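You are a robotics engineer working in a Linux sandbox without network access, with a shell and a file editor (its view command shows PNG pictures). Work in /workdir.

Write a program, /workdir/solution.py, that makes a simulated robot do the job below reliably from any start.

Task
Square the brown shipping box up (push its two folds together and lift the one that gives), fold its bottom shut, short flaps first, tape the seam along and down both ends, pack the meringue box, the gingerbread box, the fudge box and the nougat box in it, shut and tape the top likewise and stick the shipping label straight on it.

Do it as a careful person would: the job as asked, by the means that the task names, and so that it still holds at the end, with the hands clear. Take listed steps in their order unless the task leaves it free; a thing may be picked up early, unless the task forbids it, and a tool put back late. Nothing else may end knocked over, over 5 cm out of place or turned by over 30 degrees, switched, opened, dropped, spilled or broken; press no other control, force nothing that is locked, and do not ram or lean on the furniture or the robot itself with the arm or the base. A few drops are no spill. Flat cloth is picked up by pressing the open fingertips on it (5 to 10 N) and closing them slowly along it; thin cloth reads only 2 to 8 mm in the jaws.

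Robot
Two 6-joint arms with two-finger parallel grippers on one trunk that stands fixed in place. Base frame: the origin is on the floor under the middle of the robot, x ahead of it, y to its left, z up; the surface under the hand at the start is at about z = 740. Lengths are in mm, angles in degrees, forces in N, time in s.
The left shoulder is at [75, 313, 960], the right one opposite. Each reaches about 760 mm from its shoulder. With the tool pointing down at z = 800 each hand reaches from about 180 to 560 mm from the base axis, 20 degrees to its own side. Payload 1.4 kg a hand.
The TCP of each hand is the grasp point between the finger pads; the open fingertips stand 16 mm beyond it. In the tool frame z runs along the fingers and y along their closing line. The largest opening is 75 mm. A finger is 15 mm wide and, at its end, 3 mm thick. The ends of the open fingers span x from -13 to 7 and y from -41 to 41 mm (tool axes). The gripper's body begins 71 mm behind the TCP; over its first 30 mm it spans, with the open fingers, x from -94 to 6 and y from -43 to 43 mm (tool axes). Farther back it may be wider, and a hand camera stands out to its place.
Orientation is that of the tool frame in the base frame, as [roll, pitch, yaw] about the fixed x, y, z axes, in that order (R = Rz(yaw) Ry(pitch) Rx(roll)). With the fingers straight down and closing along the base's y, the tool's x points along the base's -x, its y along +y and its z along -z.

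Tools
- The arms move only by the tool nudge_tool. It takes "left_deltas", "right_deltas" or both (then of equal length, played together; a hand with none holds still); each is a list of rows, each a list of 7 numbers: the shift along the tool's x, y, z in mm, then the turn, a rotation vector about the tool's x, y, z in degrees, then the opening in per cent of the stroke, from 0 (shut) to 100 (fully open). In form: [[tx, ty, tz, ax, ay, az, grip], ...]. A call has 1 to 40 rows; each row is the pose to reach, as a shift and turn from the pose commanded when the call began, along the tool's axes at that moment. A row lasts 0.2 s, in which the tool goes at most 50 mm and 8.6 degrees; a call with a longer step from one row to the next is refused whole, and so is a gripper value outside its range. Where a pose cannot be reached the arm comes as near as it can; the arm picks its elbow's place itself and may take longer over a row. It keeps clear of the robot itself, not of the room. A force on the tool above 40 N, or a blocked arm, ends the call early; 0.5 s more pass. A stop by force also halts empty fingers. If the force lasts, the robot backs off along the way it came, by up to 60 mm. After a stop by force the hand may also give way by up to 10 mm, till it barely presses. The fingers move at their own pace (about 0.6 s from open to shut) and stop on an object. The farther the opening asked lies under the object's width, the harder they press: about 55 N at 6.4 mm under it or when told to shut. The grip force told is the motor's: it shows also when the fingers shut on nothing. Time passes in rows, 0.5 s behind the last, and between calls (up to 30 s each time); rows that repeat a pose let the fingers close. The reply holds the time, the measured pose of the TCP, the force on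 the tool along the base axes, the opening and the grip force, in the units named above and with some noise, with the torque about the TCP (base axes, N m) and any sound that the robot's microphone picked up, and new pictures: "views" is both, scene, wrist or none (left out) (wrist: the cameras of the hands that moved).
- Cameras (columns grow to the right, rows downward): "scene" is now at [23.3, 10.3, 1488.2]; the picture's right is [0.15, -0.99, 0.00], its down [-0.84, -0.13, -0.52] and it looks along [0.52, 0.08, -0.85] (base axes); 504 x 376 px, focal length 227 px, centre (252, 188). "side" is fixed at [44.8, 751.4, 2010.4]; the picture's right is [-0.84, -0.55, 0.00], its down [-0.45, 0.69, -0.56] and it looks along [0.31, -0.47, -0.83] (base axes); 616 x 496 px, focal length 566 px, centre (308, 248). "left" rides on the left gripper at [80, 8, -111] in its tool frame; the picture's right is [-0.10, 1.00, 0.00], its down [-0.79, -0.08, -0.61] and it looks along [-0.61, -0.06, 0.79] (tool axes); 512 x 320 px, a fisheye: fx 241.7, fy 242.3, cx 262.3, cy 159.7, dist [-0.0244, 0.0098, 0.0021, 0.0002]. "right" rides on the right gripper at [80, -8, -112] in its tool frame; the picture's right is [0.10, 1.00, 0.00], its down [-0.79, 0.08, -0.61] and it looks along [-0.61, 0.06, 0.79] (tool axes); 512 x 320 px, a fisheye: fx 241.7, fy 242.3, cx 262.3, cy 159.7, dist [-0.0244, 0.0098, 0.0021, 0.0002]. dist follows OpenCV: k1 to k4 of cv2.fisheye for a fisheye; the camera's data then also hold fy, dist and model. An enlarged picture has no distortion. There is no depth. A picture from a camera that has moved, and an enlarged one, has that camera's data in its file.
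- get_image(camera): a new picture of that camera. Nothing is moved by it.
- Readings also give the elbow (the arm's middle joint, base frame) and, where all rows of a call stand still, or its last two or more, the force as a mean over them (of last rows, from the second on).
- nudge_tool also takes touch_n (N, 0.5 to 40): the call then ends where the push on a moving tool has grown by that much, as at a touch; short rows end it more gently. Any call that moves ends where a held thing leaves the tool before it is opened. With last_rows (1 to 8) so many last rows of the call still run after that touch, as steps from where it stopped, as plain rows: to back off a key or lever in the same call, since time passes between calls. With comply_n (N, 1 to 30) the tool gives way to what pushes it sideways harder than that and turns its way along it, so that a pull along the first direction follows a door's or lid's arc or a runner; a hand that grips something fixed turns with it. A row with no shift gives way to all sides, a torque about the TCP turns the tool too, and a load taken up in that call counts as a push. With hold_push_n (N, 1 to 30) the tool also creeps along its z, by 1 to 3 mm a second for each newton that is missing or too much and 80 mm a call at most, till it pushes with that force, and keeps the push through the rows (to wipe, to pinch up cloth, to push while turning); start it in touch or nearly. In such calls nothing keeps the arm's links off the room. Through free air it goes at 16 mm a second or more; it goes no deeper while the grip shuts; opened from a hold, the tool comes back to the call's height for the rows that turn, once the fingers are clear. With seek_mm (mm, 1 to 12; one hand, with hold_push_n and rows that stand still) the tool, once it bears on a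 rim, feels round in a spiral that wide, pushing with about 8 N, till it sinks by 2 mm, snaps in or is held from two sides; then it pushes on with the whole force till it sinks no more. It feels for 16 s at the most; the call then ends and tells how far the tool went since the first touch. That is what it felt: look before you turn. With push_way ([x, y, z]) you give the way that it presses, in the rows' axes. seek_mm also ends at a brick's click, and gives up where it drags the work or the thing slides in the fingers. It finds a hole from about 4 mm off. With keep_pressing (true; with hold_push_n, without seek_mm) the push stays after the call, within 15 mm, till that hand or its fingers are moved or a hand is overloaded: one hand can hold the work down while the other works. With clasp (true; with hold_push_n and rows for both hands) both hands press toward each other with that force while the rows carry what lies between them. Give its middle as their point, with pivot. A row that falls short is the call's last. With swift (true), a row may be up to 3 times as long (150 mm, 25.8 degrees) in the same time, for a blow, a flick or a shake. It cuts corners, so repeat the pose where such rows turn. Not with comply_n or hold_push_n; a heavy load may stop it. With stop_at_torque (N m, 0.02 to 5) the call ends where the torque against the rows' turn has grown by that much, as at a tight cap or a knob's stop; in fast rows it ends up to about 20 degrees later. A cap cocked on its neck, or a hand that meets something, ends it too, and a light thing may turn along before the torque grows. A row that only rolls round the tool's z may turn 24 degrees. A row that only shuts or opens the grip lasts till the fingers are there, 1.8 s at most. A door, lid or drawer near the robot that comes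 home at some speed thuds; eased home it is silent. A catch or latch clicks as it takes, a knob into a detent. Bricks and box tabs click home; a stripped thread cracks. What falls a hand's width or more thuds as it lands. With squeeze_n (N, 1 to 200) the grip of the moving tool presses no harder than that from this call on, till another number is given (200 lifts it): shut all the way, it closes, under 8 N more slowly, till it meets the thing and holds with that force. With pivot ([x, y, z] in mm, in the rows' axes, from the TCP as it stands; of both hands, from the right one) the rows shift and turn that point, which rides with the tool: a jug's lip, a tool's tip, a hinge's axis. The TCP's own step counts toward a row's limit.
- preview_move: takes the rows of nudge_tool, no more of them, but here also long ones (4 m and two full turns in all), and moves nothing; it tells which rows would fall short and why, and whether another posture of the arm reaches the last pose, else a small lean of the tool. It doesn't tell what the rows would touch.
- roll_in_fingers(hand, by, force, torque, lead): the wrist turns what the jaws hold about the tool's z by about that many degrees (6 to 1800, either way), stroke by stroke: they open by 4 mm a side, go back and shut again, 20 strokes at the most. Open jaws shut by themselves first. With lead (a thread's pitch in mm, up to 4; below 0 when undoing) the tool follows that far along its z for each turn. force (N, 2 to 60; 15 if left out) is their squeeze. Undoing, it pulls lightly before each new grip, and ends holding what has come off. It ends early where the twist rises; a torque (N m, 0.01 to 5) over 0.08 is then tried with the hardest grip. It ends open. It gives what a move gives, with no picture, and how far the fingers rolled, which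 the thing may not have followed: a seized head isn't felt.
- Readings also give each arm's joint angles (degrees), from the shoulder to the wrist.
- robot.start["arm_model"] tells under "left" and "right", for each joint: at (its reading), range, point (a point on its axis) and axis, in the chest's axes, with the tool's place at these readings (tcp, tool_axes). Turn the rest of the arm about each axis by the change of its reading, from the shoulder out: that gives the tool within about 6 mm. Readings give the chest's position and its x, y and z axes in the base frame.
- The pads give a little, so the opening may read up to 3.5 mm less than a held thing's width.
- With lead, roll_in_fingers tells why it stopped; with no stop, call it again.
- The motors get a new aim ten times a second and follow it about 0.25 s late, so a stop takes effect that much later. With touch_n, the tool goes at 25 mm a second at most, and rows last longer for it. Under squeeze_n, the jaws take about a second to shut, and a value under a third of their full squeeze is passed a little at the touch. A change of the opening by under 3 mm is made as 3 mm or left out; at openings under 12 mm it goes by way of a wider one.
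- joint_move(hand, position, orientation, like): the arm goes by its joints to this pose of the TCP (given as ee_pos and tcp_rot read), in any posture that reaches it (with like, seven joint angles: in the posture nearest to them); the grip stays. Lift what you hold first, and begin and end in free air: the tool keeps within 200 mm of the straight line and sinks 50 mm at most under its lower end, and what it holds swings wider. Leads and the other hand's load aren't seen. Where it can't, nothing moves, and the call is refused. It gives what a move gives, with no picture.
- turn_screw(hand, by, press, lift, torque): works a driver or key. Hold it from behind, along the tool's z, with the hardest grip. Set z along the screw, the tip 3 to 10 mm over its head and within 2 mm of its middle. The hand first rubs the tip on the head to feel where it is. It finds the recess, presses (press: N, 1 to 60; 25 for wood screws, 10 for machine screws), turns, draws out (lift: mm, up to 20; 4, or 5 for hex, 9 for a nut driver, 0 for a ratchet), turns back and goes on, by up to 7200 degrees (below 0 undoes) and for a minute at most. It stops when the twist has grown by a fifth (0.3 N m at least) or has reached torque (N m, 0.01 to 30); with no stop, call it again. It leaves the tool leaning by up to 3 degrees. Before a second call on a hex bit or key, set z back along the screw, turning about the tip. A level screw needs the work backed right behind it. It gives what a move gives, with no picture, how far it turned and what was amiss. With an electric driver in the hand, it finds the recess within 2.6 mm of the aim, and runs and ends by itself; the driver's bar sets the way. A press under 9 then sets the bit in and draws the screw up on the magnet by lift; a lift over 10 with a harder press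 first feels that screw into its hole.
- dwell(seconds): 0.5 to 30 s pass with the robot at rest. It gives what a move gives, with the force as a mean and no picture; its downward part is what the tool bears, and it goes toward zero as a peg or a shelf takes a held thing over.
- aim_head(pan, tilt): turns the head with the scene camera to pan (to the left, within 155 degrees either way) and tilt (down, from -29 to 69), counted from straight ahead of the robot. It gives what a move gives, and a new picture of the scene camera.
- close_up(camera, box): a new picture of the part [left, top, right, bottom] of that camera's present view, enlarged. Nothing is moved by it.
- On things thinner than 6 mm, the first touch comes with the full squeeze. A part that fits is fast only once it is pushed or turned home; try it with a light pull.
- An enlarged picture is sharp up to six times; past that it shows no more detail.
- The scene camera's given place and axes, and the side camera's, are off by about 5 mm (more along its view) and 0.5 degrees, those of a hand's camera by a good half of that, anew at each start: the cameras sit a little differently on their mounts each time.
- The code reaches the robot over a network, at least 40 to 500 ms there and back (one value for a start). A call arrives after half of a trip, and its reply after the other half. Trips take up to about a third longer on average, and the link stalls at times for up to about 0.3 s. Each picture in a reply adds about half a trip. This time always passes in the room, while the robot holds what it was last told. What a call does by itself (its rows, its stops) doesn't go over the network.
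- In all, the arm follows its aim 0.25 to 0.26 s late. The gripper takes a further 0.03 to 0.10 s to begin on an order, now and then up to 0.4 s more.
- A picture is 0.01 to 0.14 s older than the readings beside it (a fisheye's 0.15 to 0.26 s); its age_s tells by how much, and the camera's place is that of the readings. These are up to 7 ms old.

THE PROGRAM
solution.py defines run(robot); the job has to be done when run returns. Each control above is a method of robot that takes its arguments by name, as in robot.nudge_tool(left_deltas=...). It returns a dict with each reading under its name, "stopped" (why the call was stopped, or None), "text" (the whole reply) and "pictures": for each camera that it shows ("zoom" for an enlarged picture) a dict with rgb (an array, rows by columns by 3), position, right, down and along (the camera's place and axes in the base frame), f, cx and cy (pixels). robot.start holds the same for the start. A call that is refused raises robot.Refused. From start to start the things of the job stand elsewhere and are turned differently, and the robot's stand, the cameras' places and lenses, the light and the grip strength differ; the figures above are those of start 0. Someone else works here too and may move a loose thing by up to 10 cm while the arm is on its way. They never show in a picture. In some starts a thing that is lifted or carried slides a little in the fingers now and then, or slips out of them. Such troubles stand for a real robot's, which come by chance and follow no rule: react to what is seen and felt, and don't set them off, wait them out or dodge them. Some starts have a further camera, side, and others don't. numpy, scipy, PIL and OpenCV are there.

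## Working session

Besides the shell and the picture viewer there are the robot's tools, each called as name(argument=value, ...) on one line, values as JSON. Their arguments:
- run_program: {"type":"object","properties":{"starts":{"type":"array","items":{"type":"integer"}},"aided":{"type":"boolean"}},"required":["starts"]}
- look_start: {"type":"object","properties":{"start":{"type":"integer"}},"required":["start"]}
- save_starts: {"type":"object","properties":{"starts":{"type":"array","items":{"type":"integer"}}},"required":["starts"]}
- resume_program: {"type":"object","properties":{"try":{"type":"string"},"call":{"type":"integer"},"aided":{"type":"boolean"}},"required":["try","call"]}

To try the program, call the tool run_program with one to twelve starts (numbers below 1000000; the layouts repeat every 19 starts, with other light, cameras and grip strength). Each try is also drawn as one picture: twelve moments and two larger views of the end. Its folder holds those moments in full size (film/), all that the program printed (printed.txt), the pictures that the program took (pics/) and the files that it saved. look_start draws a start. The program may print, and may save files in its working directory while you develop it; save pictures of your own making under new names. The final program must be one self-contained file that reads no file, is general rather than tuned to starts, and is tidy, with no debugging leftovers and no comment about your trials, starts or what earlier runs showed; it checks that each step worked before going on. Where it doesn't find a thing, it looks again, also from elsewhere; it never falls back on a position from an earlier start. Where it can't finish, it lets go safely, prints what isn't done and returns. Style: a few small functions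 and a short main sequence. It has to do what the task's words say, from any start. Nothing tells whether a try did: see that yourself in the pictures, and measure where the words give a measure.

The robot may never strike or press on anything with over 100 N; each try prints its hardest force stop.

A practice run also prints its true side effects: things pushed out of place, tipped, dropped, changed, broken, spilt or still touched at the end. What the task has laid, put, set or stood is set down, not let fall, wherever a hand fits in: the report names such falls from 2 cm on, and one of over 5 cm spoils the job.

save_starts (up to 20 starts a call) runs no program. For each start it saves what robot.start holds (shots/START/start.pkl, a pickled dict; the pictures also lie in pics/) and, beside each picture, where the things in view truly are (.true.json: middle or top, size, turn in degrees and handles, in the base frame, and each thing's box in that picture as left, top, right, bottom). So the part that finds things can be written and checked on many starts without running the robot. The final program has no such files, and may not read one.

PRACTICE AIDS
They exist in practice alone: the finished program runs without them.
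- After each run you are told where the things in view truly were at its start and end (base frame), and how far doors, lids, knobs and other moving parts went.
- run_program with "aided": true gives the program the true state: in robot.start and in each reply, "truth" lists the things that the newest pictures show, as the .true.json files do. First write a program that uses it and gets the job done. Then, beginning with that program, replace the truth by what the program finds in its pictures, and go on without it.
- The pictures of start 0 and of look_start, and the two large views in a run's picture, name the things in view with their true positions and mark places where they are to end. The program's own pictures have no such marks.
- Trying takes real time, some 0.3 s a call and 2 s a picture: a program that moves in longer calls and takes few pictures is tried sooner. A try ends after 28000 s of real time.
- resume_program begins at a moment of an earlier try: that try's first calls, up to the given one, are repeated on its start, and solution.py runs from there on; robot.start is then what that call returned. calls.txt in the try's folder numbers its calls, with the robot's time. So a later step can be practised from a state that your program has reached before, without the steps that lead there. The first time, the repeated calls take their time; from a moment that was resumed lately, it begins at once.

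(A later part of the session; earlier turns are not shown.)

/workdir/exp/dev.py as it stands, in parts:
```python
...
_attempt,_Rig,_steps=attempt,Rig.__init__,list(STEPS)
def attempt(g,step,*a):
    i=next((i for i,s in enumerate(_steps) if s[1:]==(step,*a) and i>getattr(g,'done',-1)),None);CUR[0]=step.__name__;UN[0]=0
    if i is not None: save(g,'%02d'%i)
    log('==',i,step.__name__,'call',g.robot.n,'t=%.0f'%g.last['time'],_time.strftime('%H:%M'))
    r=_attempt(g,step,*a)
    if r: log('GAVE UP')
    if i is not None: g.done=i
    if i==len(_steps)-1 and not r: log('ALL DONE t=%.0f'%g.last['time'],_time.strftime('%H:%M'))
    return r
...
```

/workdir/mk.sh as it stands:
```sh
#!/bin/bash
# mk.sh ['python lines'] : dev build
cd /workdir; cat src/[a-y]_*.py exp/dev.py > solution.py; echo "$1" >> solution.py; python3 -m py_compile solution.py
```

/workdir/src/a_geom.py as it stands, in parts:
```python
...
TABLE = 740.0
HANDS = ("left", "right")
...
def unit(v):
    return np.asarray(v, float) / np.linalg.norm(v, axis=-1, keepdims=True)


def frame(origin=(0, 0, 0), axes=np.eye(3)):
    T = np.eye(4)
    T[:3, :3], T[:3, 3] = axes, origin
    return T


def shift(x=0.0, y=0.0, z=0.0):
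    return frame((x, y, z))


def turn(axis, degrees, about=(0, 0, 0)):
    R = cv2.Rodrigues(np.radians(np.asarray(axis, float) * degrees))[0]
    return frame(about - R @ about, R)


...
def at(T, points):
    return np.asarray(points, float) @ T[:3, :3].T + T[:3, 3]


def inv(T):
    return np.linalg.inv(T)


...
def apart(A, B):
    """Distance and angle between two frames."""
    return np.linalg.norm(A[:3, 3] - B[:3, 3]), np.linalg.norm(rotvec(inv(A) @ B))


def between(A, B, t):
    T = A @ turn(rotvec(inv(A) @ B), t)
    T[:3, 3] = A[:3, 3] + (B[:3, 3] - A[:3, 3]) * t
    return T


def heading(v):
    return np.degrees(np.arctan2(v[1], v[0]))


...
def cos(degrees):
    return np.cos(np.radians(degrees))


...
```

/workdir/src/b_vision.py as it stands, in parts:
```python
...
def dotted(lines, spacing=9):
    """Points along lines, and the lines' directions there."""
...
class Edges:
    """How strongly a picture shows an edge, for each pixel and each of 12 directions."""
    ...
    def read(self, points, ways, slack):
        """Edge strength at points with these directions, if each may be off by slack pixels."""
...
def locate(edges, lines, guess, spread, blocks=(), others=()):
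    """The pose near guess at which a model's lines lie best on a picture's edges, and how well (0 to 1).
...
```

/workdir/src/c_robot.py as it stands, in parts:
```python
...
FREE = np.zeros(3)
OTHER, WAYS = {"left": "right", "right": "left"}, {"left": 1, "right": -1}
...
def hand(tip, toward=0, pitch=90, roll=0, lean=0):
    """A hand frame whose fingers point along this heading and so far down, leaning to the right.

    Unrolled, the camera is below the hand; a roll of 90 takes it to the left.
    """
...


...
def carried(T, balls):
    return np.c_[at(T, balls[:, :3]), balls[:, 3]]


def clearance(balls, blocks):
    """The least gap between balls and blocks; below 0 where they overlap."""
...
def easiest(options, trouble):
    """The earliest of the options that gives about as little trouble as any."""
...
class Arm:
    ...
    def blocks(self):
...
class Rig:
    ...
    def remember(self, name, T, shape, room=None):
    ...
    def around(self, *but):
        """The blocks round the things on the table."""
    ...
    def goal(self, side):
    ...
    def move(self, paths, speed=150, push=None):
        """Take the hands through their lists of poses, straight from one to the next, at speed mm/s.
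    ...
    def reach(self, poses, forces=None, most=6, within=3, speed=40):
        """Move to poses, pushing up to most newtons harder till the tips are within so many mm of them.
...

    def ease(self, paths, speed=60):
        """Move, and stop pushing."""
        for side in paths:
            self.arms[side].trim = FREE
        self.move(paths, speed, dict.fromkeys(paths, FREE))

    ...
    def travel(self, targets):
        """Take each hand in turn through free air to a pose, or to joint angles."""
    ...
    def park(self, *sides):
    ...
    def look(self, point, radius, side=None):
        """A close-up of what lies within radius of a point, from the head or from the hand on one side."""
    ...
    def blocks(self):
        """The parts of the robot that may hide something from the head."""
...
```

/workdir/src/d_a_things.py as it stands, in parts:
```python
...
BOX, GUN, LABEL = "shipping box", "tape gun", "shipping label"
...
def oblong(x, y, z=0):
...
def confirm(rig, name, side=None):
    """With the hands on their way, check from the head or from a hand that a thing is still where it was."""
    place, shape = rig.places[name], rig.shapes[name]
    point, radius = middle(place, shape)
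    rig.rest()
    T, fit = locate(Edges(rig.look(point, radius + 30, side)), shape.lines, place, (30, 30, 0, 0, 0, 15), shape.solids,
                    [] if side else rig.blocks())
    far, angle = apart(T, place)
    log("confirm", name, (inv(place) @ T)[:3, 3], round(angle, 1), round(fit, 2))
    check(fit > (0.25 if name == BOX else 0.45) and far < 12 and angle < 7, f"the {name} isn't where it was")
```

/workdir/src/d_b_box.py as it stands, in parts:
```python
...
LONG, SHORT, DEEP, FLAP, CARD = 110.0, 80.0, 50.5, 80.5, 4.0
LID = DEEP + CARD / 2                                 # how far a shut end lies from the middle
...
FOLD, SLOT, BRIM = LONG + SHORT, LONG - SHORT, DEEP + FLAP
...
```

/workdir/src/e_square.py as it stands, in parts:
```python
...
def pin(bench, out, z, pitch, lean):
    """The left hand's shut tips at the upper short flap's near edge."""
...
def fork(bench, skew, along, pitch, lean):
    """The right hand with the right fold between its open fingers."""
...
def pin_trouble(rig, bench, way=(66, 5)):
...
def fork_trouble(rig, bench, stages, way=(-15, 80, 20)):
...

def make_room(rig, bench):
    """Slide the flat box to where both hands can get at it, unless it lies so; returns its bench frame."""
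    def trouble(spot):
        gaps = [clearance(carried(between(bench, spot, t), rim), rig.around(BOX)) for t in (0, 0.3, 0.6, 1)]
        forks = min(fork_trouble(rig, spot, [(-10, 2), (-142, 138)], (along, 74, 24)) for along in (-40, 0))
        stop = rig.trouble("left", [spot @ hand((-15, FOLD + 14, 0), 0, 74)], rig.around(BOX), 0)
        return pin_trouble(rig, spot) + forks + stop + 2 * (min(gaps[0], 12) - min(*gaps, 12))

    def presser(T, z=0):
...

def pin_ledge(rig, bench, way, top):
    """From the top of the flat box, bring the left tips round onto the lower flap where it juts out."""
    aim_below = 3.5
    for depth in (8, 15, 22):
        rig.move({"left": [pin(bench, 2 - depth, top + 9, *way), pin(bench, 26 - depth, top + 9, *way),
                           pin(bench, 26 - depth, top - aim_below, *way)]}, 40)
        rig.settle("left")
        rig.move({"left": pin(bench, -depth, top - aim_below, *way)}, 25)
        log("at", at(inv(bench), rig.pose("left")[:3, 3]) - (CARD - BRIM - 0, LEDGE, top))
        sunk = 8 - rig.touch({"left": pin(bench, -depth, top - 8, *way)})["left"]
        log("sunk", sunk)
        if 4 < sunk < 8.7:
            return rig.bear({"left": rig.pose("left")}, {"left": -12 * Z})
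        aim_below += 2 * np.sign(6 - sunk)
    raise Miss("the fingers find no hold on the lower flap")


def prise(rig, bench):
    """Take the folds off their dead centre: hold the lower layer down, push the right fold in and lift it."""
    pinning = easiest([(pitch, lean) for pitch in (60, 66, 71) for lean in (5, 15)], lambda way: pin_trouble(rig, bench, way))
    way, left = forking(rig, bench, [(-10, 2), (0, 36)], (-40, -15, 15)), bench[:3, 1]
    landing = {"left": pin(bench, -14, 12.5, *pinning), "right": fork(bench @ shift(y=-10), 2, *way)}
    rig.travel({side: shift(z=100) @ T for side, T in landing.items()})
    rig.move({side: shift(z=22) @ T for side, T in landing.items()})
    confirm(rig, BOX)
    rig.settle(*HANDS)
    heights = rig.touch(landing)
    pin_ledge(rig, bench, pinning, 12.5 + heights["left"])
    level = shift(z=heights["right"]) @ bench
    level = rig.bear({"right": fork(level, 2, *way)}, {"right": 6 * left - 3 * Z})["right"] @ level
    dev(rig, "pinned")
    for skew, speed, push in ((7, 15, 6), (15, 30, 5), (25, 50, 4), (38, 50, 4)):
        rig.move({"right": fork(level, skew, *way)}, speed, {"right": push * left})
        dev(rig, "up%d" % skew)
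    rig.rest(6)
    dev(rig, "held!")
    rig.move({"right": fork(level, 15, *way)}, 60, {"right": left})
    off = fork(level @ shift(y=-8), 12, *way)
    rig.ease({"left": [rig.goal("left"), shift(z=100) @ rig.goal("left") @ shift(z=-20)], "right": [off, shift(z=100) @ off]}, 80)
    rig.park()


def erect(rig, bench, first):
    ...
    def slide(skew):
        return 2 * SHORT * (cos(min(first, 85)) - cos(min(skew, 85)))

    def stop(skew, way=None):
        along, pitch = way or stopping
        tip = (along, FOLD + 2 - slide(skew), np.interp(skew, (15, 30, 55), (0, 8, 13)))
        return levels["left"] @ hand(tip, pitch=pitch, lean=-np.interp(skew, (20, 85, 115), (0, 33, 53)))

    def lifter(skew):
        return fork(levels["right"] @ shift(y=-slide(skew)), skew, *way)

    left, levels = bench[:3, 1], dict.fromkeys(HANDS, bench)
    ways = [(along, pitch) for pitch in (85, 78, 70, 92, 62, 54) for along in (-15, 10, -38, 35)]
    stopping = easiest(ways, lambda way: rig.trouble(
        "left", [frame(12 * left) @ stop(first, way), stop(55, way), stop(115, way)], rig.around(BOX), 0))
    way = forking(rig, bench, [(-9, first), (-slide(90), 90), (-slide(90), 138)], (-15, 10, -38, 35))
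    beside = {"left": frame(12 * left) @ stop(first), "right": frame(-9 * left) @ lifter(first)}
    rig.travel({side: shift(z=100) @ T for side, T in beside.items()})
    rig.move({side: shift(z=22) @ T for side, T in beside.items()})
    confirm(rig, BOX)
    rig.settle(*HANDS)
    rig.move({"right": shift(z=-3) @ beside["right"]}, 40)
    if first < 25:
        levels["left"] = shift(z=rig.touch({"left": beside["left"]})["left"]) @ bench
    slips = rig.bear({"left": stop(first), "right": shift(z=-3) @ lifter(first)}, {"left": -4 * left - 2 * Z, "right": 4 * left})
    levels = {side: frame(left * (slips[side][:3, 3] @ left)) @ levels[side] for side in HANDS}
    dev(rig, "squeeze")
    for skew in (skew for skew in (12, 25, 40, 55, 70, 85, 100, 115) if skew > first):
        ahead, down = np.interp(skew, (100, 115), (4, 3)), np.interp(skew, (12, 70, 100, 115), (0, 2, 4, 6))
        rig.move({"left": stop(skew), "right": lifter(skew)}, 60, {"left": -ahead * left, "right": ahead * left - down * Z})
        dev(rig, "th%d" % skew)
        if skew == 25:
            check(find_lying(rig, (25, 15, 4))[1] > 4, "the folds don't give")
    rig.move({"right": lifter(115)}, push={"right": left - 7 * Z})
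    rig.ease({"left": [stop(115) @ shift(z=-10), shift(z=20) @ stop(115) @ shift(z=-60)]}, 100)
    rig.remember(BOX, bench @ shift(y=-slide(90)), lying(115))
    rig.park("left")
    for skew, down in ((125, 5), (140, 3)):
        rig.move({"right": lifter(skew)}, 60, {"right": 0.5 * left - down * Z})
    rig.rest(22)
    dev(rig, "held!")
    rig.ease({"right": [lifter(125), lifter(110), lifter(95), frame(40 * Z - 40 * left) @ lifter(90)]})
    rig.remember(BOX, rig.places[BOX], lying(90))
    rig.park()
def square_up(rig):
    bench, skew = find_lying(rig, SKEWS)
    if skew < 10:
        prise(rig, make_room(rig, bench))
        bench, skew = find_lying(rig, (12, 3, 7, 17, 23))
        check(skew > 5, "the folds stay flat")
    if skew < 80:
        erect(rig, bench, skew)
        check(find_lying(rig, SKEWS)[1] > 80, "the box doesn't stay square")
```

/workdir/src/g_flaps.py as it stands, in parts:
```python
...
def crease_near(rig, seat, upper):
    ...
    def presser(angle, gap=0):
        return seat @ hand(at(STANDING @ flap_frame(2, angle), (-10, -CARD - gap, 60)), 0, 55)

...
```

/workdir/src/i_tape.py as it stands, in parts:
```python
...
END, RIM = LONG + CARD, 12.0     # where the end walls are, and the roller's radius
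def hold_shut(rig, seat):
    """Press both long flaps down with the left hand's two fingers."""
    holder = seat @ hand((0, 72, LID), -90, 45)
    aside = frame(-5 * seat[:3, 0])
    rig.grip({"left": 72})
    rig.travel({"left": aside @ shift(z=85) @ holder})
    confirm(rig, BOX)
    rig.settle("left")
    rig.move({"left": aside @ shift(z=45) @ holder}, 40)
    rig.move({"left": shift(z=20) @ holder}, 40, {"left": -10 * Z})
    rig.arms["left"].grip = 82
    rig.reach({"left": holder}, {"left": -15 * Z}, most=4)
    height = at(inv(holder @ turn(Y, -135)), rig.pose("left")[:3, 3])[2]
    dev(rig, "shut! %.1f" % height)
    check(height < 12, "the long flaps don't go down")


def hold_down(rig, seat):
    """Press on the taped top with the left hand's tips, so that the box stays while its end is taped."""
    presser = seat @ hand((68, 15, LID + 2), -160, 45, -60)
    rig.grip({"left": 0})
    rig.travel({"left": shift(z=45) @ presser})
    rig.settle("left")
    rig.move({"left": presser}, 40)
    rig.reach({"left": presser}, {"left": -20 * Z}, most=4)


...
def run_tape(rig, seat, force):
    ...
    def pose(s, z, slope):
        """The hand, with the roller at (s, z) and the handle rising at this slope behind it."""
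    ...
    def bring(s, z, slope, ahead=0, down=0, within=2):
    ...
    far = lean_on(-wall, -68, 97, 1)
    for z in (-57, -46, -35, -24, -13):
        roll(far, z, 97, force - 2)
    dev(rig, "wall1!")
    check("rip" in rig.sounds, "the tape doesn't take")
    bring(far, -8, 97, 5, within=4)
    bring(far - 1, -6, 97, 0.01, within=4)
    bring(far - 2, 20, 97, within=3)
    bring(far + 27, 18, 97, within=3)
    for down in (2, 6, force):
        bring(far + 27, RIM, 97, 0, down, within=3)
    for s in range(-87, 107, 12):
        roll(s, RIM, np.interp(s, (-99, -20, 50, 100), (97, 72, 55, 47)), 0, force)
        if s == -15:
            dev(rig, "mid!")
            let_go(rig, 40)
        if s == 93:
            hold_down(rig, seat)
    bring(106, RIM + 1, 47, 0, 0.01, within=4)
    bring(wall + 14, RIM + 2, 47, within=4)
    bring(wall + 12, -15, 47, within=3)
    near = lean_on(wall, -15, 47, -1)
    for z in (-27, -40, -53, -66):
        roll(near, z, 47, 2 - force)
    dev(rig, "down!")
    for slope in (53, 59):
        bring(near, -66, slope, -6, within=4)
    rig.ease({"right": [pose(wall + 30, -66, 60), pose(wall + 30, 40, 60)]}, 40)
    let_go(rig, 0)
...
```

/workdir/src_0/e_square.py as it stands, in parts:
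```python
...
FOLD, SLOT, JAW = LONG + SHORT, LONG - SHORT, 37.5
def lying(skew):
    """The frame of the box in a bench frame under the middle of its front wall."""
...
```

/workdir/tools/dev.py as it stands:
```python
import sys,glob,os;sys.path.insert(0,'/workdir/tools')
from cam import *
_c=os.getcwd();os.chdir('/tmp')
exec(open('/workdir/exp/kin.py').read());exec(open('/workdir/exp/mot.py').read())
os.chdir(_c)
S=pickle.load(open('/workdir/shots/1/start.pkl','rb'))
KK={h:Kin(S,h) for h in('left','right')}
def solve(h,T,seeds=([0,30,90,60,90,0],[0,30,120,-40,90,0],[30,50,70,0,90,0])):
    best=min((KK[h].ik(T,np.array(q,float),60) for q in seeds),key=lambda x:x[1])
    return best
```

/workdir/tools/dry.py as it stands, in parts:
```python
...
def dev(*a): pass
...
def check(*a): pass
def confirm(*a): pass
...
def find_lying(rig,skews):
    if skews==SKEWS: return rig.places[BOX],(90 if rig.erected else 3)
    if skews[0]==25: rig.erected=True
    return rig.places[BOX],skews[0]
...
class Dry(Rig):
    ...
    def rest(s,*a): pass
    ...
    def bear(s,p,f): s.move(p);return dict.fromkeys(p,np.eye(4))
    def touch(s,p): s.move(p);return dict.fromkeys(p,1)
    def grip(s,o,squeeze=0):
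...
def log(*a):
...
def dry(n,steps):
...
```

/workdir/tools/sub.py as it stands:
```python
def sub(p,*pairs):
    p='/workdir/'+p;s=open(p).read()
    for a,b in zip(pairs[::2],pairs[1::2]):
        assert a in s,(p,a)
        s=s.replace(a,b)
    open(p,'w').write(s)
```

```bash
cd /workdir && cat > /tmp/ed.py <<'EOF'
exec(open('tools/sub.py').read())
s=open('src/e_square.py').read()
a=s.index('def make_room');b=s.index('def pin_ledge')
s=s[:a]+'''def slide_flat(rig, bench, spot):
    """Press on the flat box with both hands, and slide it to a spot."""
    def pressers(T, z=0, way=None):
        along, pitch = way or pressing
        return {side: T @ hand((along, 65 * sign, 12.5 + z), 0, pitch, lean=-12 * sign) for side, sign in WAYS.items()}

    pressing = easiest([(along, pitch) for along in (0, 35, -35, 70, 105) for pitch in (75, 84, 66)], lambda way: max(
        rig.trouble(side, [T], rig.around(BOX), 0) for P in (bench, spot) for z in (0, 80) for side, T in pressers(P, z, way).items()))
    rig.grip(dict.fromkeys(HANDS, 0))
    rig.travel(pressers(bench, 80))
    rig.move(pressers(bench, 15))
    confirm(rig, BOX)
    heights = rig.touch(pressers(bench))
    starts, ends = ({side: shift(z=heights[side]) @ T for side, T in pressers(P).items()} for P in (bench, spot))
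    rig.move(starts, 30, dict.fromkeys(HANDS, -7 * Z))
    for side in HANDS:
        rig.arms[side].trim = 2.8 * unit((ends[side] - starts[side])[:3, 3])
    rig.reach(ends, dict.fromkeys(HANDS, -7 * Z), within=5)
    dev(rig, "slid!")
    rig.ease({side: [rig.pose(side), shift(z=80) @ rig.pose(side)] for side in HANDS})
    rig.remember(BOX, spot, lying(3))
    rig.park()


def make_room(rig, bench):
    """Get the flat box to where both hands can get at it, unless it lies so; returns its bench frame."""
    def trouble(spot):
        gaps = [clearance(carried(between(bench, spot, t), rim), rig.around(BOX)) for t in (0, 0.3, 0.6, 1)]
        forks = min(fork_trouble(rig, spot, [(-10, 2), (-142, 138)], (along, 74, 24)) for along in (-40, 0))
        stop = rig.trouble("left", [spot @ hand((-15, FOLD + 14, 0), 0, 74)], rig.around(BOX), 0)
        return pin_trouble(rig, spot) + forks + stop + 2 * (min(gaps[0], 12) - min(*gaps, 12))

    rim = np.pad(dotted(oblong(BRIM, FOLD, 8), 20)[0], ((0, 0), (0, 1)))
    spots = [shift(x, bench[1, 3] + y, TABLE) @ turn(Z, yaw) for x in (405, 430, 455, 480) if x > min(bench[0, 3], 420)
             for y in range(-60, 61, 10) for yaw in (-8, 0, 8, 16)]
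    spot = easiest(sorted(spots, key=lambda spot: np.dot(apart(spot, shift(435, bench[1, 3] / 2, TABLE)), (1, 3))), trouble)
    for bearable in (4, 10):
        log("room", spot[:2, 3], heading(spot[:3, 0]), round(trouble(bench)), round(trouble(spot)))
        if trouble(bench) > trouble(spot) + bearable or abs(heading(bench[:3, 0])) > 20:
            slide_flat(rig, bench, spot)
            bench, _ = find_lying(rig, (3,))
    return bench


'''+s[b:]
open('src/e_square.py','w').write(s)
sub('src/e_square.py',
'''    for depth in (8, 15, 22):
        rig.move({"left": [pin(bench, 2 - depth''','''    for depth in (8, 15, 22):
        rig.ease({"left": [pin(bench, 2 - depth''',
'''        if 4 < sunk < 8.7:
            return rig.bear({"left": rig.pose("left")}, {"left": -12 * Z})
        aim_below += 2 * np.sign(6 - sunk)
''','''        if not 4 < sunk < 8.7:
            aim_below += 2 * np.sign(6 - sunk)
        elif rig.bear({"left": rig.pose("left")}, {"left": 2.5 * bench[:3, 0] - 12 * Z})["left"][2, 3] > -4:
            return
''',
'''(25, 50, 4), (38, 50, 4)):''','''(25, 50, 4), (36, 50, 4), (46, 50, 4)):''',
'''[(-10, 2), (0, 36)]''','''[(-10, 2), (0, 46)]''',
'''    rig.move({"right": fork(level, 15, *way)}, 60, {"right": left})
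    off = fork(level @ shift(y=-8), 12, *way)''','''    rig.move({"right": [fork(level, skew, *way) for skew in (32, 19)]}, 60, {"right": left})
    off = fork(level @ shift(y=-8), 16, *way)''',
'''(12, 3, 7, 17, 23))''','''(17, 3, 7, 12, 23, 30))''',
'''        return 2 * SHORT * (cos(min(first, 85)) - cos(min(skew, 85)))''',
'''        return np.interp(skew, (max(first, 55), 100), (0, 2 * SHORT * (cos(first) - cos(85))))''',
'''np.interp(skew, (15, 30, 55), (0, 8, 13)))''','''np.interp(skew, (55, 70), (0, 13)))''',
'''np.interp(skew, (20, 85, 115), (0, 33, 53))''','''np.interp(skew, (45, 85, 115), (0, 33, 53))''',
'''(-slide(90), 90), (-slide(90), 138)]''','''(-slide(90), 90), (-slide(138), 138)]''',
'''    if first < 25:
        levels["left"] = shift(z=rig.touch({"left": beside["left"]})["left"]) @ bench
    slips = rig.bear({"left": stop(first), "right": shift(z=-3) @ lifter(first)}, {"left": -4 * left - 2 * Z, "right": 4 * left})''',
'''    if first < 55:
        levels["left"] = shift(z=rig.touch({"left": beside["left"]})["left"]) @ bench
        rig.move({"left": stop(first)}, 30)
    slips = rig.bear({"left": stop(first), "right": shift(z=-3) @ lifter(first)},
                     {"left": -4 * left - 5 * Z * (first < 55), "right": 4 * left})''',
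'''(12, 25, 40, 55, 70, 85, 100, 115) if skew > first):''','''(12, 25, 40, 55, 70, 85, 100, 115) if skew > first + 4):''',
'''        rig.move({"left": stop(skew), "right": lifter(skew)}, 60, {"left": -ahead * left, "right": ahead * left - down * Z})''',
'''        rig.move({"left": stop(skew), "right": lifter(skew)}, 60,
                 {"left": -ahead * left - 5 * Z * (skew <= 55), "right": ahead * left - down * Z})''',
'''        if skew == 25:
            check(find_lying(rig, (25, 15, 4))[1] > 4, "the folds don't give")
''','''        if skew == 55:
            check(find_lying(rig, (55, 45, 17))[1] > 17, "the folds don't give")
''',
'''bench @ shift(y=-slide(90)), lying(115))''','''bench @ shift(y=-slide(115)), lying(115))''')
sub('src/d_a_things.py',
'''    T, fit = locate(Edges(rig.look(point, radius + 30, side)), shape.lines, place, (30, 30, 0, 0, 0, 15), shape.solids,
                    [] if side else rig.blocks())
    far, angle = apart(T, place)
    log("confirm", name, (inv(place) @ T)[:3, 3], round(angle, 1), round(fit, 2))
    check(fit > (0.25 if name == BOX else 0.45) and far < 12 and angle < 7, f"the {name} isn't where it was")''',
'''    edges, others = Edges(rig.look(point, radius + 30, side)), [] if side else rig.blocks()
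    (N, near), (T, far) = (locate(edges, shape.lines, place, (mm, mm, 0, 0, 0, mm / 2), shape.solids, others) for mm in (5, 40))
    log("confirm", name, (inv(place) @ N)[:2, 3], round(near, 2), (inv(place) @ T)[:2, 3], round(far, 2))
    check(near > max(0.22 if name == BOX else 0.42, 0.8 * far), f"the {name} isn't where it was")''')
sub('src/g_flaps.py','(-10, -CARD - gap, 60)), 0, 55)','(-10, -CARD - gap, 60)), 0, 63)')
sub('src/c_robot.py','''    def ease(self, paths''','''    def press(self, side, force):
        """Stay, and push with this force."""
        self.arms[side].trim = FREE
        self.move({side: self.goal(side)}, push={side: force})

    def ease(self, paths''')
sub('src/i_tape.py','''seat @ hand((0, 72, LID), -90, 45)''','''seat @ hand((0, 78, LID), -90, 62)''',
'''    rig.arms["left"].grip = 82
    rig.reach({"left": holder}, {"left": -15 * Z}, most=4)
    height = at(inv(holder @ turn(Y, -135)), rig.pose("left")[:3, 3])[2]
''','''    rig.arms["left"].grip = 64
    rig.move({"left": holder}, 40, {"left": -20 * Z})
    rig.rest()
    height = rig.pose("left")[2, 3] - holder[2, 3]
''',
'''    check(height < 12, "the long flaps don't go down")
''','''    check(height < 12, "the long flaps don't go down")
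    rig.move({"left": rig.pose("left")}, 30, {"left": -20 * Z - 4.5 * seat[:3, 1]})
''',
'''hand((68, 15, LID + 2), -160, 45, -60)''','''hand((58, 15, LID + 2), -160, 62, -60)''',
'''    rig.move({"left": presser}, 40)
    rig.reach({"left": presser}, {"left": -20 * Z}, most=4)
''','''    rig.move({"left": presser}, 40)
    rig.bear({"left": presser}, {"left": -12 * Z})
''',
'''    bring(far + 27, 18, 97, within=3)
''','''    bring(far + 27, 18, 97, within=3)
    rig.press("left", -14 * Z)
''',
'''        if s == -15:''','''        if s == -39:''',
'''    bring(wall + 14, RIM + 2, 47, within=4)
''','''    rig.press("left", -20 * Z + 4.5 * seat[:3, 1])
    bring(wall + 14, RIM + 2, 47, within=4)
''')
sub('tools/dry.py','if skews[0]==25','if skews[0]==55')
EOF
python3 /tmp/ed.py && time E=8 python3 tools/dry.py 'range(0,19)' '[3]' 2>&1 | cut -c1-420
```

```text
0  ['(array([430.,   5.]), np.float64(-8.0), 0, 0)', '(array([430.,   5.]), np.float64(-8.0), 0, 0)']
1  ['(array([430.,  60.]), np.float64(0.0), 8, 0)', '(array([430.,  60.]), np.float64(0.0), 0, 0)']
2  ['(array([430.,  45.]), np.float64(-8.0), 43, 0)', '(array([430.,  45.]), np.float64(-8.0), 0, 0)']
3  ['(array([430.,  -5.]), np.float64(0.0), 12, 0)', '(array([430.,  -5.]), np.float64(0.0), 0, 0)']
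4  ['(array([430., -30.]), np.float64(8.0), 31, 0)', '(array([430., -30.]), np.float64(8.0), 0, 0)']
5  ['(array([430., -41.]), np.float64(-8.0), 44, 0)', '(array([430., -41.]), np.float64(-8.0), 0, 0)']
6  ['(array([405., -84.]), np.float64(-8.0), 31, 0)', '(array([405., -84.]), np.float64(-8.0), 0, 0)']
7 3square l-shi 1 erect:149; 3square l-reach -8 erect:163; 3square l-limit 0 erect:163 ['3square  29', '(array([480.,  64.]), np.float64(-8.0), 12, 26)', '(array([480.,  64.]), np.float64(-8.0), 12, 26)', '3square [-15, 85] 10']
8  ['(array([430., -97.]), np.float64(0.0), 9, 0)', '(array([430., -97.]), np.float64(0.0), 0, 0)']
9  ['(array([430.,  53.]), np.float64(0.0), 0, 0)', '(array([430.,  53.]), np.float64(0.0), 0, 0)']
10  ['(array([430.,  36.]), np.float64(0.0), 90, 0)', '(array([430.,  36.]), np.float64(0.0), 0, 0)']
11  ['(array([430.,  50.]), np.float64(0.0), 0, 0)', '(array([430.,  50.]), np.float64(0.0), 0, 0)']
12  ['(array([430., -40.]), np.float64(0.0), 16, 0)', '(array([430., -40.]), np.float64(0.0), 0, 0)']
13  ['3square  11', '(array([405.,  42.]), np.float64(0.0), 52, 10)', '(array([405.,  42.]), np.float64(0.0), 4, 4)']
14  ['(array([430.,  -9.]), np.float64(0.0), 32, 0)', '(array([430.,  -9.]), np.float64(0.0), 0, 0)']
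15  ['(array([430.,  20.]), np.float64(-8.0), 4, 0)', '(array([430.,  20.]), np.float64(-8.0), 4, 0)']
16  ['(array([430., -31.]), np.float64(8.0), 19, 0)', '(array([430., -31.]), np.float64(8.0), 0, 0)']
17  ['3square  10', '(array([480., -28.]), np.float64(0.0), 14, 9)', '(array([480., -28.]), np.float64(0.0), 3, 3)']
18  ['(array([455.,  40.]), np.float64(8.0), 31, 0)', '(array([455.,  40.]), np.float64(8.0), 0, 0)']
real	0m19.172s
user	0m19.129s
sys	0m0.202s
```

```bash
cd /workdir && time E=8 python3 tools/dry.py '[1,4,17]' '[6,7,14,15,16]' 2>&1 | cut -c1-520
```

```text
1  
4  
17 7tape r-easel -66 lift_gun:66 
real	0m11.412s
user	0m11.414s
sys	0m0.188s
```

```bash
cd /workdir && python3 - <<'EOF'
exec(open('tools/sub.py').read())
sub('exp/dev.py','''    r=_attempt(g,step,*a)
''','''    if i is not None and _time.time()>DEADLINE: log('DEADLINE');raise SystemExit
    r=_attempt(g,step,*a)
''')
open('mk.sh','w').write('''#!/bin/bash
# [MIN=minutes] mk.sh ['python lines'] : dev build
cd /workdir; cat src/[a-y]_*.py exp/dev.py > solution.py; echo "DEADLINE=$(( $(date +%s) + 60*${MIN:-600} ))" >> solution.py; echo "$1" >> solution.py; python3 -m py_compile solution.py
''')
EOF
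MIN=24 ./mk.sh 'TRIES=2;ALL={"fold_long"}'
```

```text
(no output)
```

run_program(starts=[14,15,17,10], aided=true)

```text
start 14: the program ran to its end; ended at 302 s after 160 calls; force stops 0; side effects: none; picture: runs/093_start14/film.png
truly, at the start (base frame, mm): brown shipping box middle [443.0, 66.0, 742.0], turned -73.0 degrees; meringue box middle [365.0, 276.0, 761.0], turned 91.0 degrees; brown shipping box inside top [400.0, 54.0, 823.0], turned -73.0 degrees; gingerbread box middle [338.0, 400.0, 757.0], turned 29.0 degrees; fudge box middle [324.0, -403.0, 755.0], turned 34.0 degrees; nougat box middle [556.0, -466.0, 754.0], turned -89.0 degrees; shipping label middle [528.0, 296.0, 815.0], turned -108.0 degrees; brown shipping box front bottom flap middle [356.0, 40.0, 742.0], turned to 0.0 degrees (shut 90.0, open 0.0); brown shipping box back bottom flap middle [401.0, -113.0, 751.0], turned to 0.0 degrees (shut 90.0, open 0.0); brown shipping box left bottom flap middle [351.0, 70.0, 748.0], turned to 0.0 degrees (shut 90.0, open 0.0); brown shipping box left wall middle [435.0, 95.0, 748.0], turned to 2.0 degrees (shut 90.0, open 0.0); brown shipping box left top flap middle [518.0, 120.0, 748.0], turned to 0.0 degrees (shut 90.0, open 0.0); brown shipping box back wall middle [489.0, -87.0, 751.0], turned to 178.0 degrees (shut 90.0, open 0.0); label feeder middle [553.0, 288.0, 777.0], turned -108.0 degrees; brown shipping box front top flap middle [531.0, 92.0, 742.0], turned to 0.0 degrees (shut 90.0, open 0.0); red tape gun middle [475.0, -263.0, 769.0], turned 3.0 degrees
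truly, at the end (base frame, mm): brown shipping box middle [311.0, -32.0, 871.0], turned -48.0 degrees; meringue box middle [365.0, 276.0, 761.0], turned 91.0 degrees; brown shipping box inside top [372.0, 23.0, 916.0], turned -48.0 degrees; gingerbread box middle [338.0, 400.0, 757.0], turned 29.0 degrees; fudge box middle [324.0, -403.0, 755.0], turned 34.0 degrees; nougat box middle [556.0, -466.0, 754.0], turned -89.0 degrees; shipping label middle [528.0, 296.0, 815.0], turned -108.0 degrees; short toadstool stem middle [398.0, -670.0, 777.0], turned -90.0 degrees; chocolate fir middle [498.0, -670.0, 795.0], turned -90.0 degrees; tall toadstool stem middle [448.0, -720.0, 788.0], turned -90.0 degrees; short toadstool stem middle [398.0, -770.0, 777.0], turned -90.0 degrees; chocolate fir middle [498.0, -720.0, 795.0], turned -90.0 degrees; cake pillar middle [548.0, -670.0, 801.0], turned -90.0 degrees; red tape gun middle [475.0, -263.0, 769.0], turned 3.0 degrees; brown shipping box left bottom flap middle [315.0, 74.0, 959.0], turned to 0.7 degrees (shut 90.0, open 0.0); label feeder middle [553.0, 288.0, 777.0], turned -108.0 degrees
truly, parts that move: brown shipping box front bottom flap turns from 90 (shut) to 0 (open) degrees: 0 at the start, -0.1 to 0.2 on the way, 0.2 at the end; brown shipping box back bottom flap turns from 90 (shut) to 0 (open) degrees: 0 at the start, 0 to 0 on the way, 0 at the end; brown shipping box left bottom flap turns from 90 (shut) to 0 (open) degrees: 0 at the start, 0 to 0.7 on the way, 0.7 at the end; brown shipping box left wall turns from 90 (shut) to 0 (open) degrees: 2 at the start, 2 to 135 on the way, 64.2 at the end; brown shipping box left top flap turns from 90 (shut) to 0 (open) degrees: 0 at the start, 0 to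 0 on the way, 0 at the end; brown shipping box back wall turns from 90 (shut) to 0 (open) degrees: 178 at the start, 45 to 178 on the way, 115.8 at the end; brown shipping box front top flap turns from 90 (shut) to 0 (open) degrees: 0 at the start, 0 to 0.6 on the way, 0.5 at the end; brown shipping box back top flap turns from 90 (shut) to 0 (open) degrees: 0 at the start, 0 to 0 on the way, 0 at the end
Stopped, because the box can't be made out. Not done: stand it bottom up; fold the bottom's short flaps; fold the bottom's long flaps; tape the bottom; put the tape gun back; turn the box over; pack the meringue box; pack the gingerbread box; pack the fudge box; pack the nougat box; fold the top's short flaps; fold the top's long flaps; tape the top; put the tape gun back; stick the label on

start 15: the program ran to its end; ended at 189 s after 112 calls; force stops 0; side effects: none; picture: runs/093_start15/film.png
truly, at the start (base frame, mm): brown shipping box middle [428.0, 130.0, 742.0], turned -90.0 degrees; meringue box middle [403.0, 489.0, 761.0], turned 167.0 degrees; brown shipping box inside top [383.0, 130.0, 823.0], turned -90.0 degrees; gingerbread box middle [440.0, 320.0, 757.0], turned 117.0 degrees; fudge box middle [385.0, -425.0, 755.0], turned 8.0 degrees; nougat box middle [541.0, -395.0, 754.0], turned 132.0 degrees; shipping label middle [533.0, 350.0, 815.0], turned -90.0 degrees; brown shipping box left bottom flap middle [341.0, 160.0, 748.0], turned to 0.0 degrees (shut 90.0, open 0.0); brown shipping box front bottom flap middle [337.0, 130.0, 742.0], turned to 0.0 degrees (shut 90.0, open 0.0); brown shipping box left wall middle [428.0, 160.0, 748.0], turned to 2.0 degrees (shut 90.0, open 0.0); brown shipping box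 left top flap middle [516.0, 160.0, 748.0], turned to 0.0 degrees (shut 90.0, open 0.0); short toadstool stem middle [398.0, -620.0, 777.0], turned -90.0 degrees; red tape gun middle [436.0, -254.0, 769.0], turned -2.0 degrees; brown shipping box front top flap middle [519.0, 130.0, 742.0], turned to 0.0 degrees (shut 90.0, open 0.0); label feeder middle [559.0, 350.0, 777.0], turned -90.0 degrees; brown shipping box back bottom flap middle [337.0, -30.0, 751.0], turned to 0.0 degrees (shut 90.0, open 0.0)
truly, at the end (base frame, mm): brown shipping box middle [479.0, 129.0, 742.0], turned -105.0 degrees; meringue box middle [403.0, 489.0, 761.0], turned 167.0 degrees; brown shipping box inside top [436.0, 141.0, 824.0], turned -105.0 degrees; gingerbread box middle [440.0, 320.0, 757.0], turned 117.0 degrees; fudge box middle [385.0, -425.0, 755.0], turned 8.0 degrees; nougat box middle [541.0, -395.0, 754.0], turned 132.0 degrees; shipping label middle [533.0, 350.0, 815.0], turned -90.0 degrees; short toadstool stem middle [398.0, -620.0, 777.0], turned -90.0 degrees; tall toadstool stem middle [448.0, -670.0, 788.0], turned -90.0 degrees; chocolate fir middle [498.0, -620.0, 795.0], turned -90.0 degrees; short toadstool stem middle [398.0, -720.0, 777.0], turned -90.0 degrees; chocolate fir middle [498.0, -670.0, 795.0], turned -90.0 degrees; cake pillar middle [548.0, -620.0, 801.0], turned -90.0 degrees; red tape gun middle [436.0, -254.0, 769.0], turned -2.0 degrees; drying block middle [473.0, -695.0, 754.0], turned -90.0 degrees; chocolate fir middle [498.0, -720.0, 795.0], turned -90.0 degrees
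truly, parts that move: brown shipping box left bottom flap turns from 90 (shut) to 0 (open) degrees: 0 at the start, 0 to 0.4 on the way, 0.4 at the end; brown shipping box front bottom flap turns from 90 (shut) to 0 (open) degrees: 0 at the start, -0.1 to 0 on the way, -0 at the end; brown shipping box left wall turns from 90 (shut) to 0 (open) degrees: 2 at the start, 2 to 2 on the way, 2 at the end; brown shipping box left top flap turns from 90 (shut) to 0 (open) degrees: 0 at the start, 0 to 0 on the way, 0 at the end; brown shipping box front top flap turns from 90 (shut) to 0 (open) degrees: 0 at the start, 0 to 0 on the way, 0 at the end; brown shipping box back bottom flap turns from 90 (shut) to 0 (open) degrees: 0 at the start, 0 to 0 on the way, 0 at the end; brown shipping box right bottom flap turns from 90 (shut) to 0 (open) degrees: -0 at the start, -0 to -0 on the way, -0 at the end; brown shipping box back wall turns from 90 (shut) to 0 (open) degrees: 178 at the start, 178 to 178 on the way, 178 at the end
Stopped, because the folds stay flat. Not done: square the box up; stand it bottom up; fold the bottom's short flaps; fold the bottom's long flaps; tape the bottom; put the tape gun back; turn the box over; pack the meringue box; pack the gingerbread box; pack the fudge box; pack the nougat box; fold the top's short flaps; fold the top's long flaps; tape the top; put the tape gun back; stick the label on

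start 17: the program ran to its end; ended at 352 s after 167 calls; force stops 0; side effects: none; picture: runs/093_start17/film.png
truly, at the start (base frame, mm): brown shipping box middle [447.0, 18.0, 742.0], turned -74.0 degrees; meringue box middle [383.0, 218.0, 761.0], turned 115.0 degrees; brown shipping box inside top [404.0, 6.0, 823.0], turned -74.0 degrees; gingerbread box middle [445.0, 365.0, 757.0], turned -175.0 degrees; fudge box middle [447.0, -463.0, 755.0], turned -12.0 degrees; nougat box middle [394.0, -558.0, 754.0], turned -71.0 degrees; shipping label middle [609.0, 227.0, 815.0], turned -103.0 degrees; brown shipping box back bottom flap middle [403.0, -160.0, 751.0], turned to 0.0 degrees (shut 90.0, open 0.0); brown shipping box right bottom flap middle [415.0, -188.0, 745.0], turned to -0.0 degrees (shut 90.0, open 0.0); brown shipping box front bottom flap middle [359.0, -7.0, 742.0], turned to 0.0 degrees (shut 90.0, open 0.0); brown shipping box left bottom flap middle [355.0, 23.0, 748.0], turned to 0.0 degrees (shut 90.0, open 0.0); brown shipping box back wall middle [491.0, -135.0, 751.0], turned to 178.0 degrees (shut 90.0, open 0.0); brown shipping box right wall middle [500.0, -164.0, 745.0], turned to 2.0 degrees (shut 90.0, open 0.0); brown shipping box left wall middle [439.0, 47.0, 748.0], turned to 2.0 degrees (shut 90.0, open 0.0); brown shipping box back top flap middle [579.0, -110.0, 751.0], turned to 0.0 degrees (shut 90.0, open 0.0); brown shipping box right top flap middle [584.0, -140.0, 745.0], turned to -0.0 degrees (shut 90.0, open 0.0)
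truly, at the end (base frame, mm): brown shipping box middle [321.0, -29.0, 871.0], turned -72.0 degrees; meringue box middle [383.0, 218.0, 761.0], turned 115.0 degrees; brown shipping box inside top [399.0, -3.0, 916.0], turned -72.0 degrees; gingerbread box middle [445.0, 365.0, 757.0], turned -175.0 degrees; fudge box middle [447.0, -463.0, 755.0], turned -12.0 degrees; nougat box middle [394.0, -558.0, 754.0], turned -71.0 degrees; shipping label middle [609.0, 227.0, 815.0], turned -103.0 degrees; short toadstool stem middle [448.0, -720.0, 777.0], turned -90.0 degrees; brown shipping box left bottom flap middle [367.0, 94.0, 959.0], turned to 0.4 degrees (shut 90.0, open 0.0); brown shipping box right bottom flap middle [436.0, -119.0, 959.0], turned to -0.0 degrees (shut 90.0, open 0.0); brown shipping box left wall middle [366.0, 94.0, 871.0], turned to 83.3 degrees (shut 90.0, open 0.0); brown shipping box right wall middle [436.0, -119.0, 871.0], turned to 83.3 degrees (shut 90.0, open 0.0); chocolate fir middle [548.0, -720.0, 795.0], turned -90.0 degrees; tall toadstool stem middle [498.0, -770.0, 788.0], turned -90.0 degrees
truly, parts that move: brown shipping box back bottom flap turns from 90 (shut) to 0 (open) degrees: 0 at the start, 0 to 0 on the way, 0 at the end; brown shipping box right bottom flap turns from 90 (shut) to 0 (open) degrees: -0 at the start, -0 to -0 on the way, -0 at the end; brown shipping box front bottom flap turns from 90 (shut) to 0 (open) degrees: 0 at the start, -0.1 to 0.1 on the way, 0 at the end; brown shipping box left bottom flap turns from 90 (shut) to 0 (open) degrees: 0 at the start, 0 to 0.5 on the way, 0.4 at the end; brown shipping box back wall turns from 90 (shut) to 0 (open) degrees: 178 at the start, 45 to 178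 on the way, 96.7 at the end; brown shipping box right wall turns from 90 (shut) to 0 (open) degrees: 2 at the start, 2 to 135 on the way, 83.3 at the end; brown shipping box left wall turns from 90 (shut) to 0 (open) degrees: 2 at the start, 2 to 135 on the way, 83.3 at the end; brown shipping box back top flap turns from 90 (shut) to 0 (open) degrees: 0 at the start, 0 to 0 on the way, 0 at the end
Stopped, because the box can't be made out. Not done: stand it bottom up; fold the bottom's short flaps; fold the bottom's long flaps; tape the bottom; put the tape gun back; turn the box over; pack the meringue box; pack the gingerbread box; pack the fudge box; pack the nougat box; fold the top's short flaps; fold the top's long flaps; tape the top; put the tape gun back; stick the label on

start 10: the program ran to its end; ended at 1131 s after 657 calls; force stops 0; side effects: order gun is still touched; picture: runs/093_start10/film.png
truly, at the start (base frame, mm): brown shipping box middle [259.0, 146.0, 742.0], turned -82.0 degrees; meringue box middle [219.0, 356.0, 761.0], turned -93.0 degrees; brown shipping box inside top [215.0, 139.0, 823.0], turned -82.0 degrees; gingerbread box middle [304.0, 461.0, 757.0], turned 7.0 degrees; fudge box middle [320.0, -429.0, 755.0], turned 58.0 degrees; nougat box middle [214.0, -408.0, 754.0], turned -58.0 degrees; shipping label middle [483.0, 347.0, 815.0], turned -99.0 degrees; brown shipping box left top flap middle [341.0, 189.0, 748.0], turned to 0.0 degrees (shut 90.0, open 0.0); brown shipping box left wall middle [254.0, 176.0, 748.0], turned to 2.0 degrees (shut 90.0, open 0.0); brown shipping box front top flap middle [349.0, 159.0, 742.0], turned to 0.0 degrees (shut 90.0, open 0.0); red tape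 gun middle [432.0, -269.0, 769.0], turned -4.0 degrees; brown shipping box left bottom flap middle [168.0, 163.0, 748.0], turned to 0.0 degrees (shut 90.0, open 0.0); brown shipping box front bottom flap middle [169.0, 132.0, 742.0], turned to 0.0 degrees (shut 90.0, open 0.0); label feeder middle [508.0, 343.0, 777.0], turned -99.0 degrees; short toadstool stem middle [298.0, -620.0, 777.0], turned -90.0 degrees; chocolate fir middle [398.0, -620.0, 795.0], turned -90.0 degrees
truly, at the end (base frame, mm): brown shipping box middle [307.0, 73.0, 871.0], turned 16.0 degrees; meringue box middle [219.0, 356.0, 761.0], turned -93.0 degrees; brown shipping box inside top [285.0, 152.0, 916.0], turned 16.0 degrees; gingerbread box middle [304.0, 461.0, 757.0], turned 7.0 degrees; fudge box middle [320.0, -429.0, 755.0], turned 58.0 degrees; nougat box middle [214.0, -408.0, 754.0], turned -58.0 degrees; shipping label middle [483.0, 347.0, 815.0], turned -99.0 degrees; red tape gun middle [211.0, -466.0, 998.0], turned 141.0 degrees; brown shipping box back wall middle [268.0, 232.0, 871.0], turned to 92.3 degrees (shut 90.0, open 0.0); short toadstool stem middle [298.0, -620.0, 777.0], turned -90.0 degrees; brown shipping box back bottom flap middle [280.0, 193.0, 922.0], turned to 89.7 degrees (shut 90.0, open 0.0); chocolate fir middle [398.0, -620.0, 795.0], turned -90.0 degrees; tall toadstool stem middle [348.0, -670.0, 788.0], turned -90.0 degrees; cake pillar middle [448.0, -620.0, 801.0], turned -90.0 degrees; chocolate fir middle [398.0, -670.0, 795.0], turned -90.0 degrees; brown shipping box right bottom flap middle [356.0, 173.0, 918.0], turned to 89.7 degrees (shut 90.0, open 0.0)
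truly, parts that move: brown shipping box left top flap turns from 90 (shut) to 0 (open) degrees: 0 at the start, 0 to 0.3 on the way, 0.2 at the end; brown shipping box left wall turns from 90 (shut) to 0 (open) degrees: 2 at the start, 2 to 135 on the way, 87.7 at the end; brown shipping box front top flap turns from 90 (shut) to 0 (open) degrees: 0 at the start, -1 to 1.6 on the way, -0.3 at the end; brown shipping box left bottom flap turns from 90 (shut) to 0 (open) degrees: 0 at the start, 0 to 135.4 on the way, 89.7 at the end; brown shipping box front bottom flap turns from 90 (shut) to 0 (open) degrees: 0 at the start, -0.5 to 90.3 on the way, 90 at the end; brown shipping box back wall turns from 90 (shut) to 0 (open) degrees: 178 at the start, 45 to 178 on the way, 92.3 at the end; brown shipping box back bottom flap turns from 90 (shut) to 0 (open) degrees: 0 at the start, 0 to 90.3 on the way, 89.7 at the end; brown shipping box back top flap turns from 90 (shut) to 0 (open) degrees: 0 at the start, -3.1 to 1.7 on the way, -0 at the end
```

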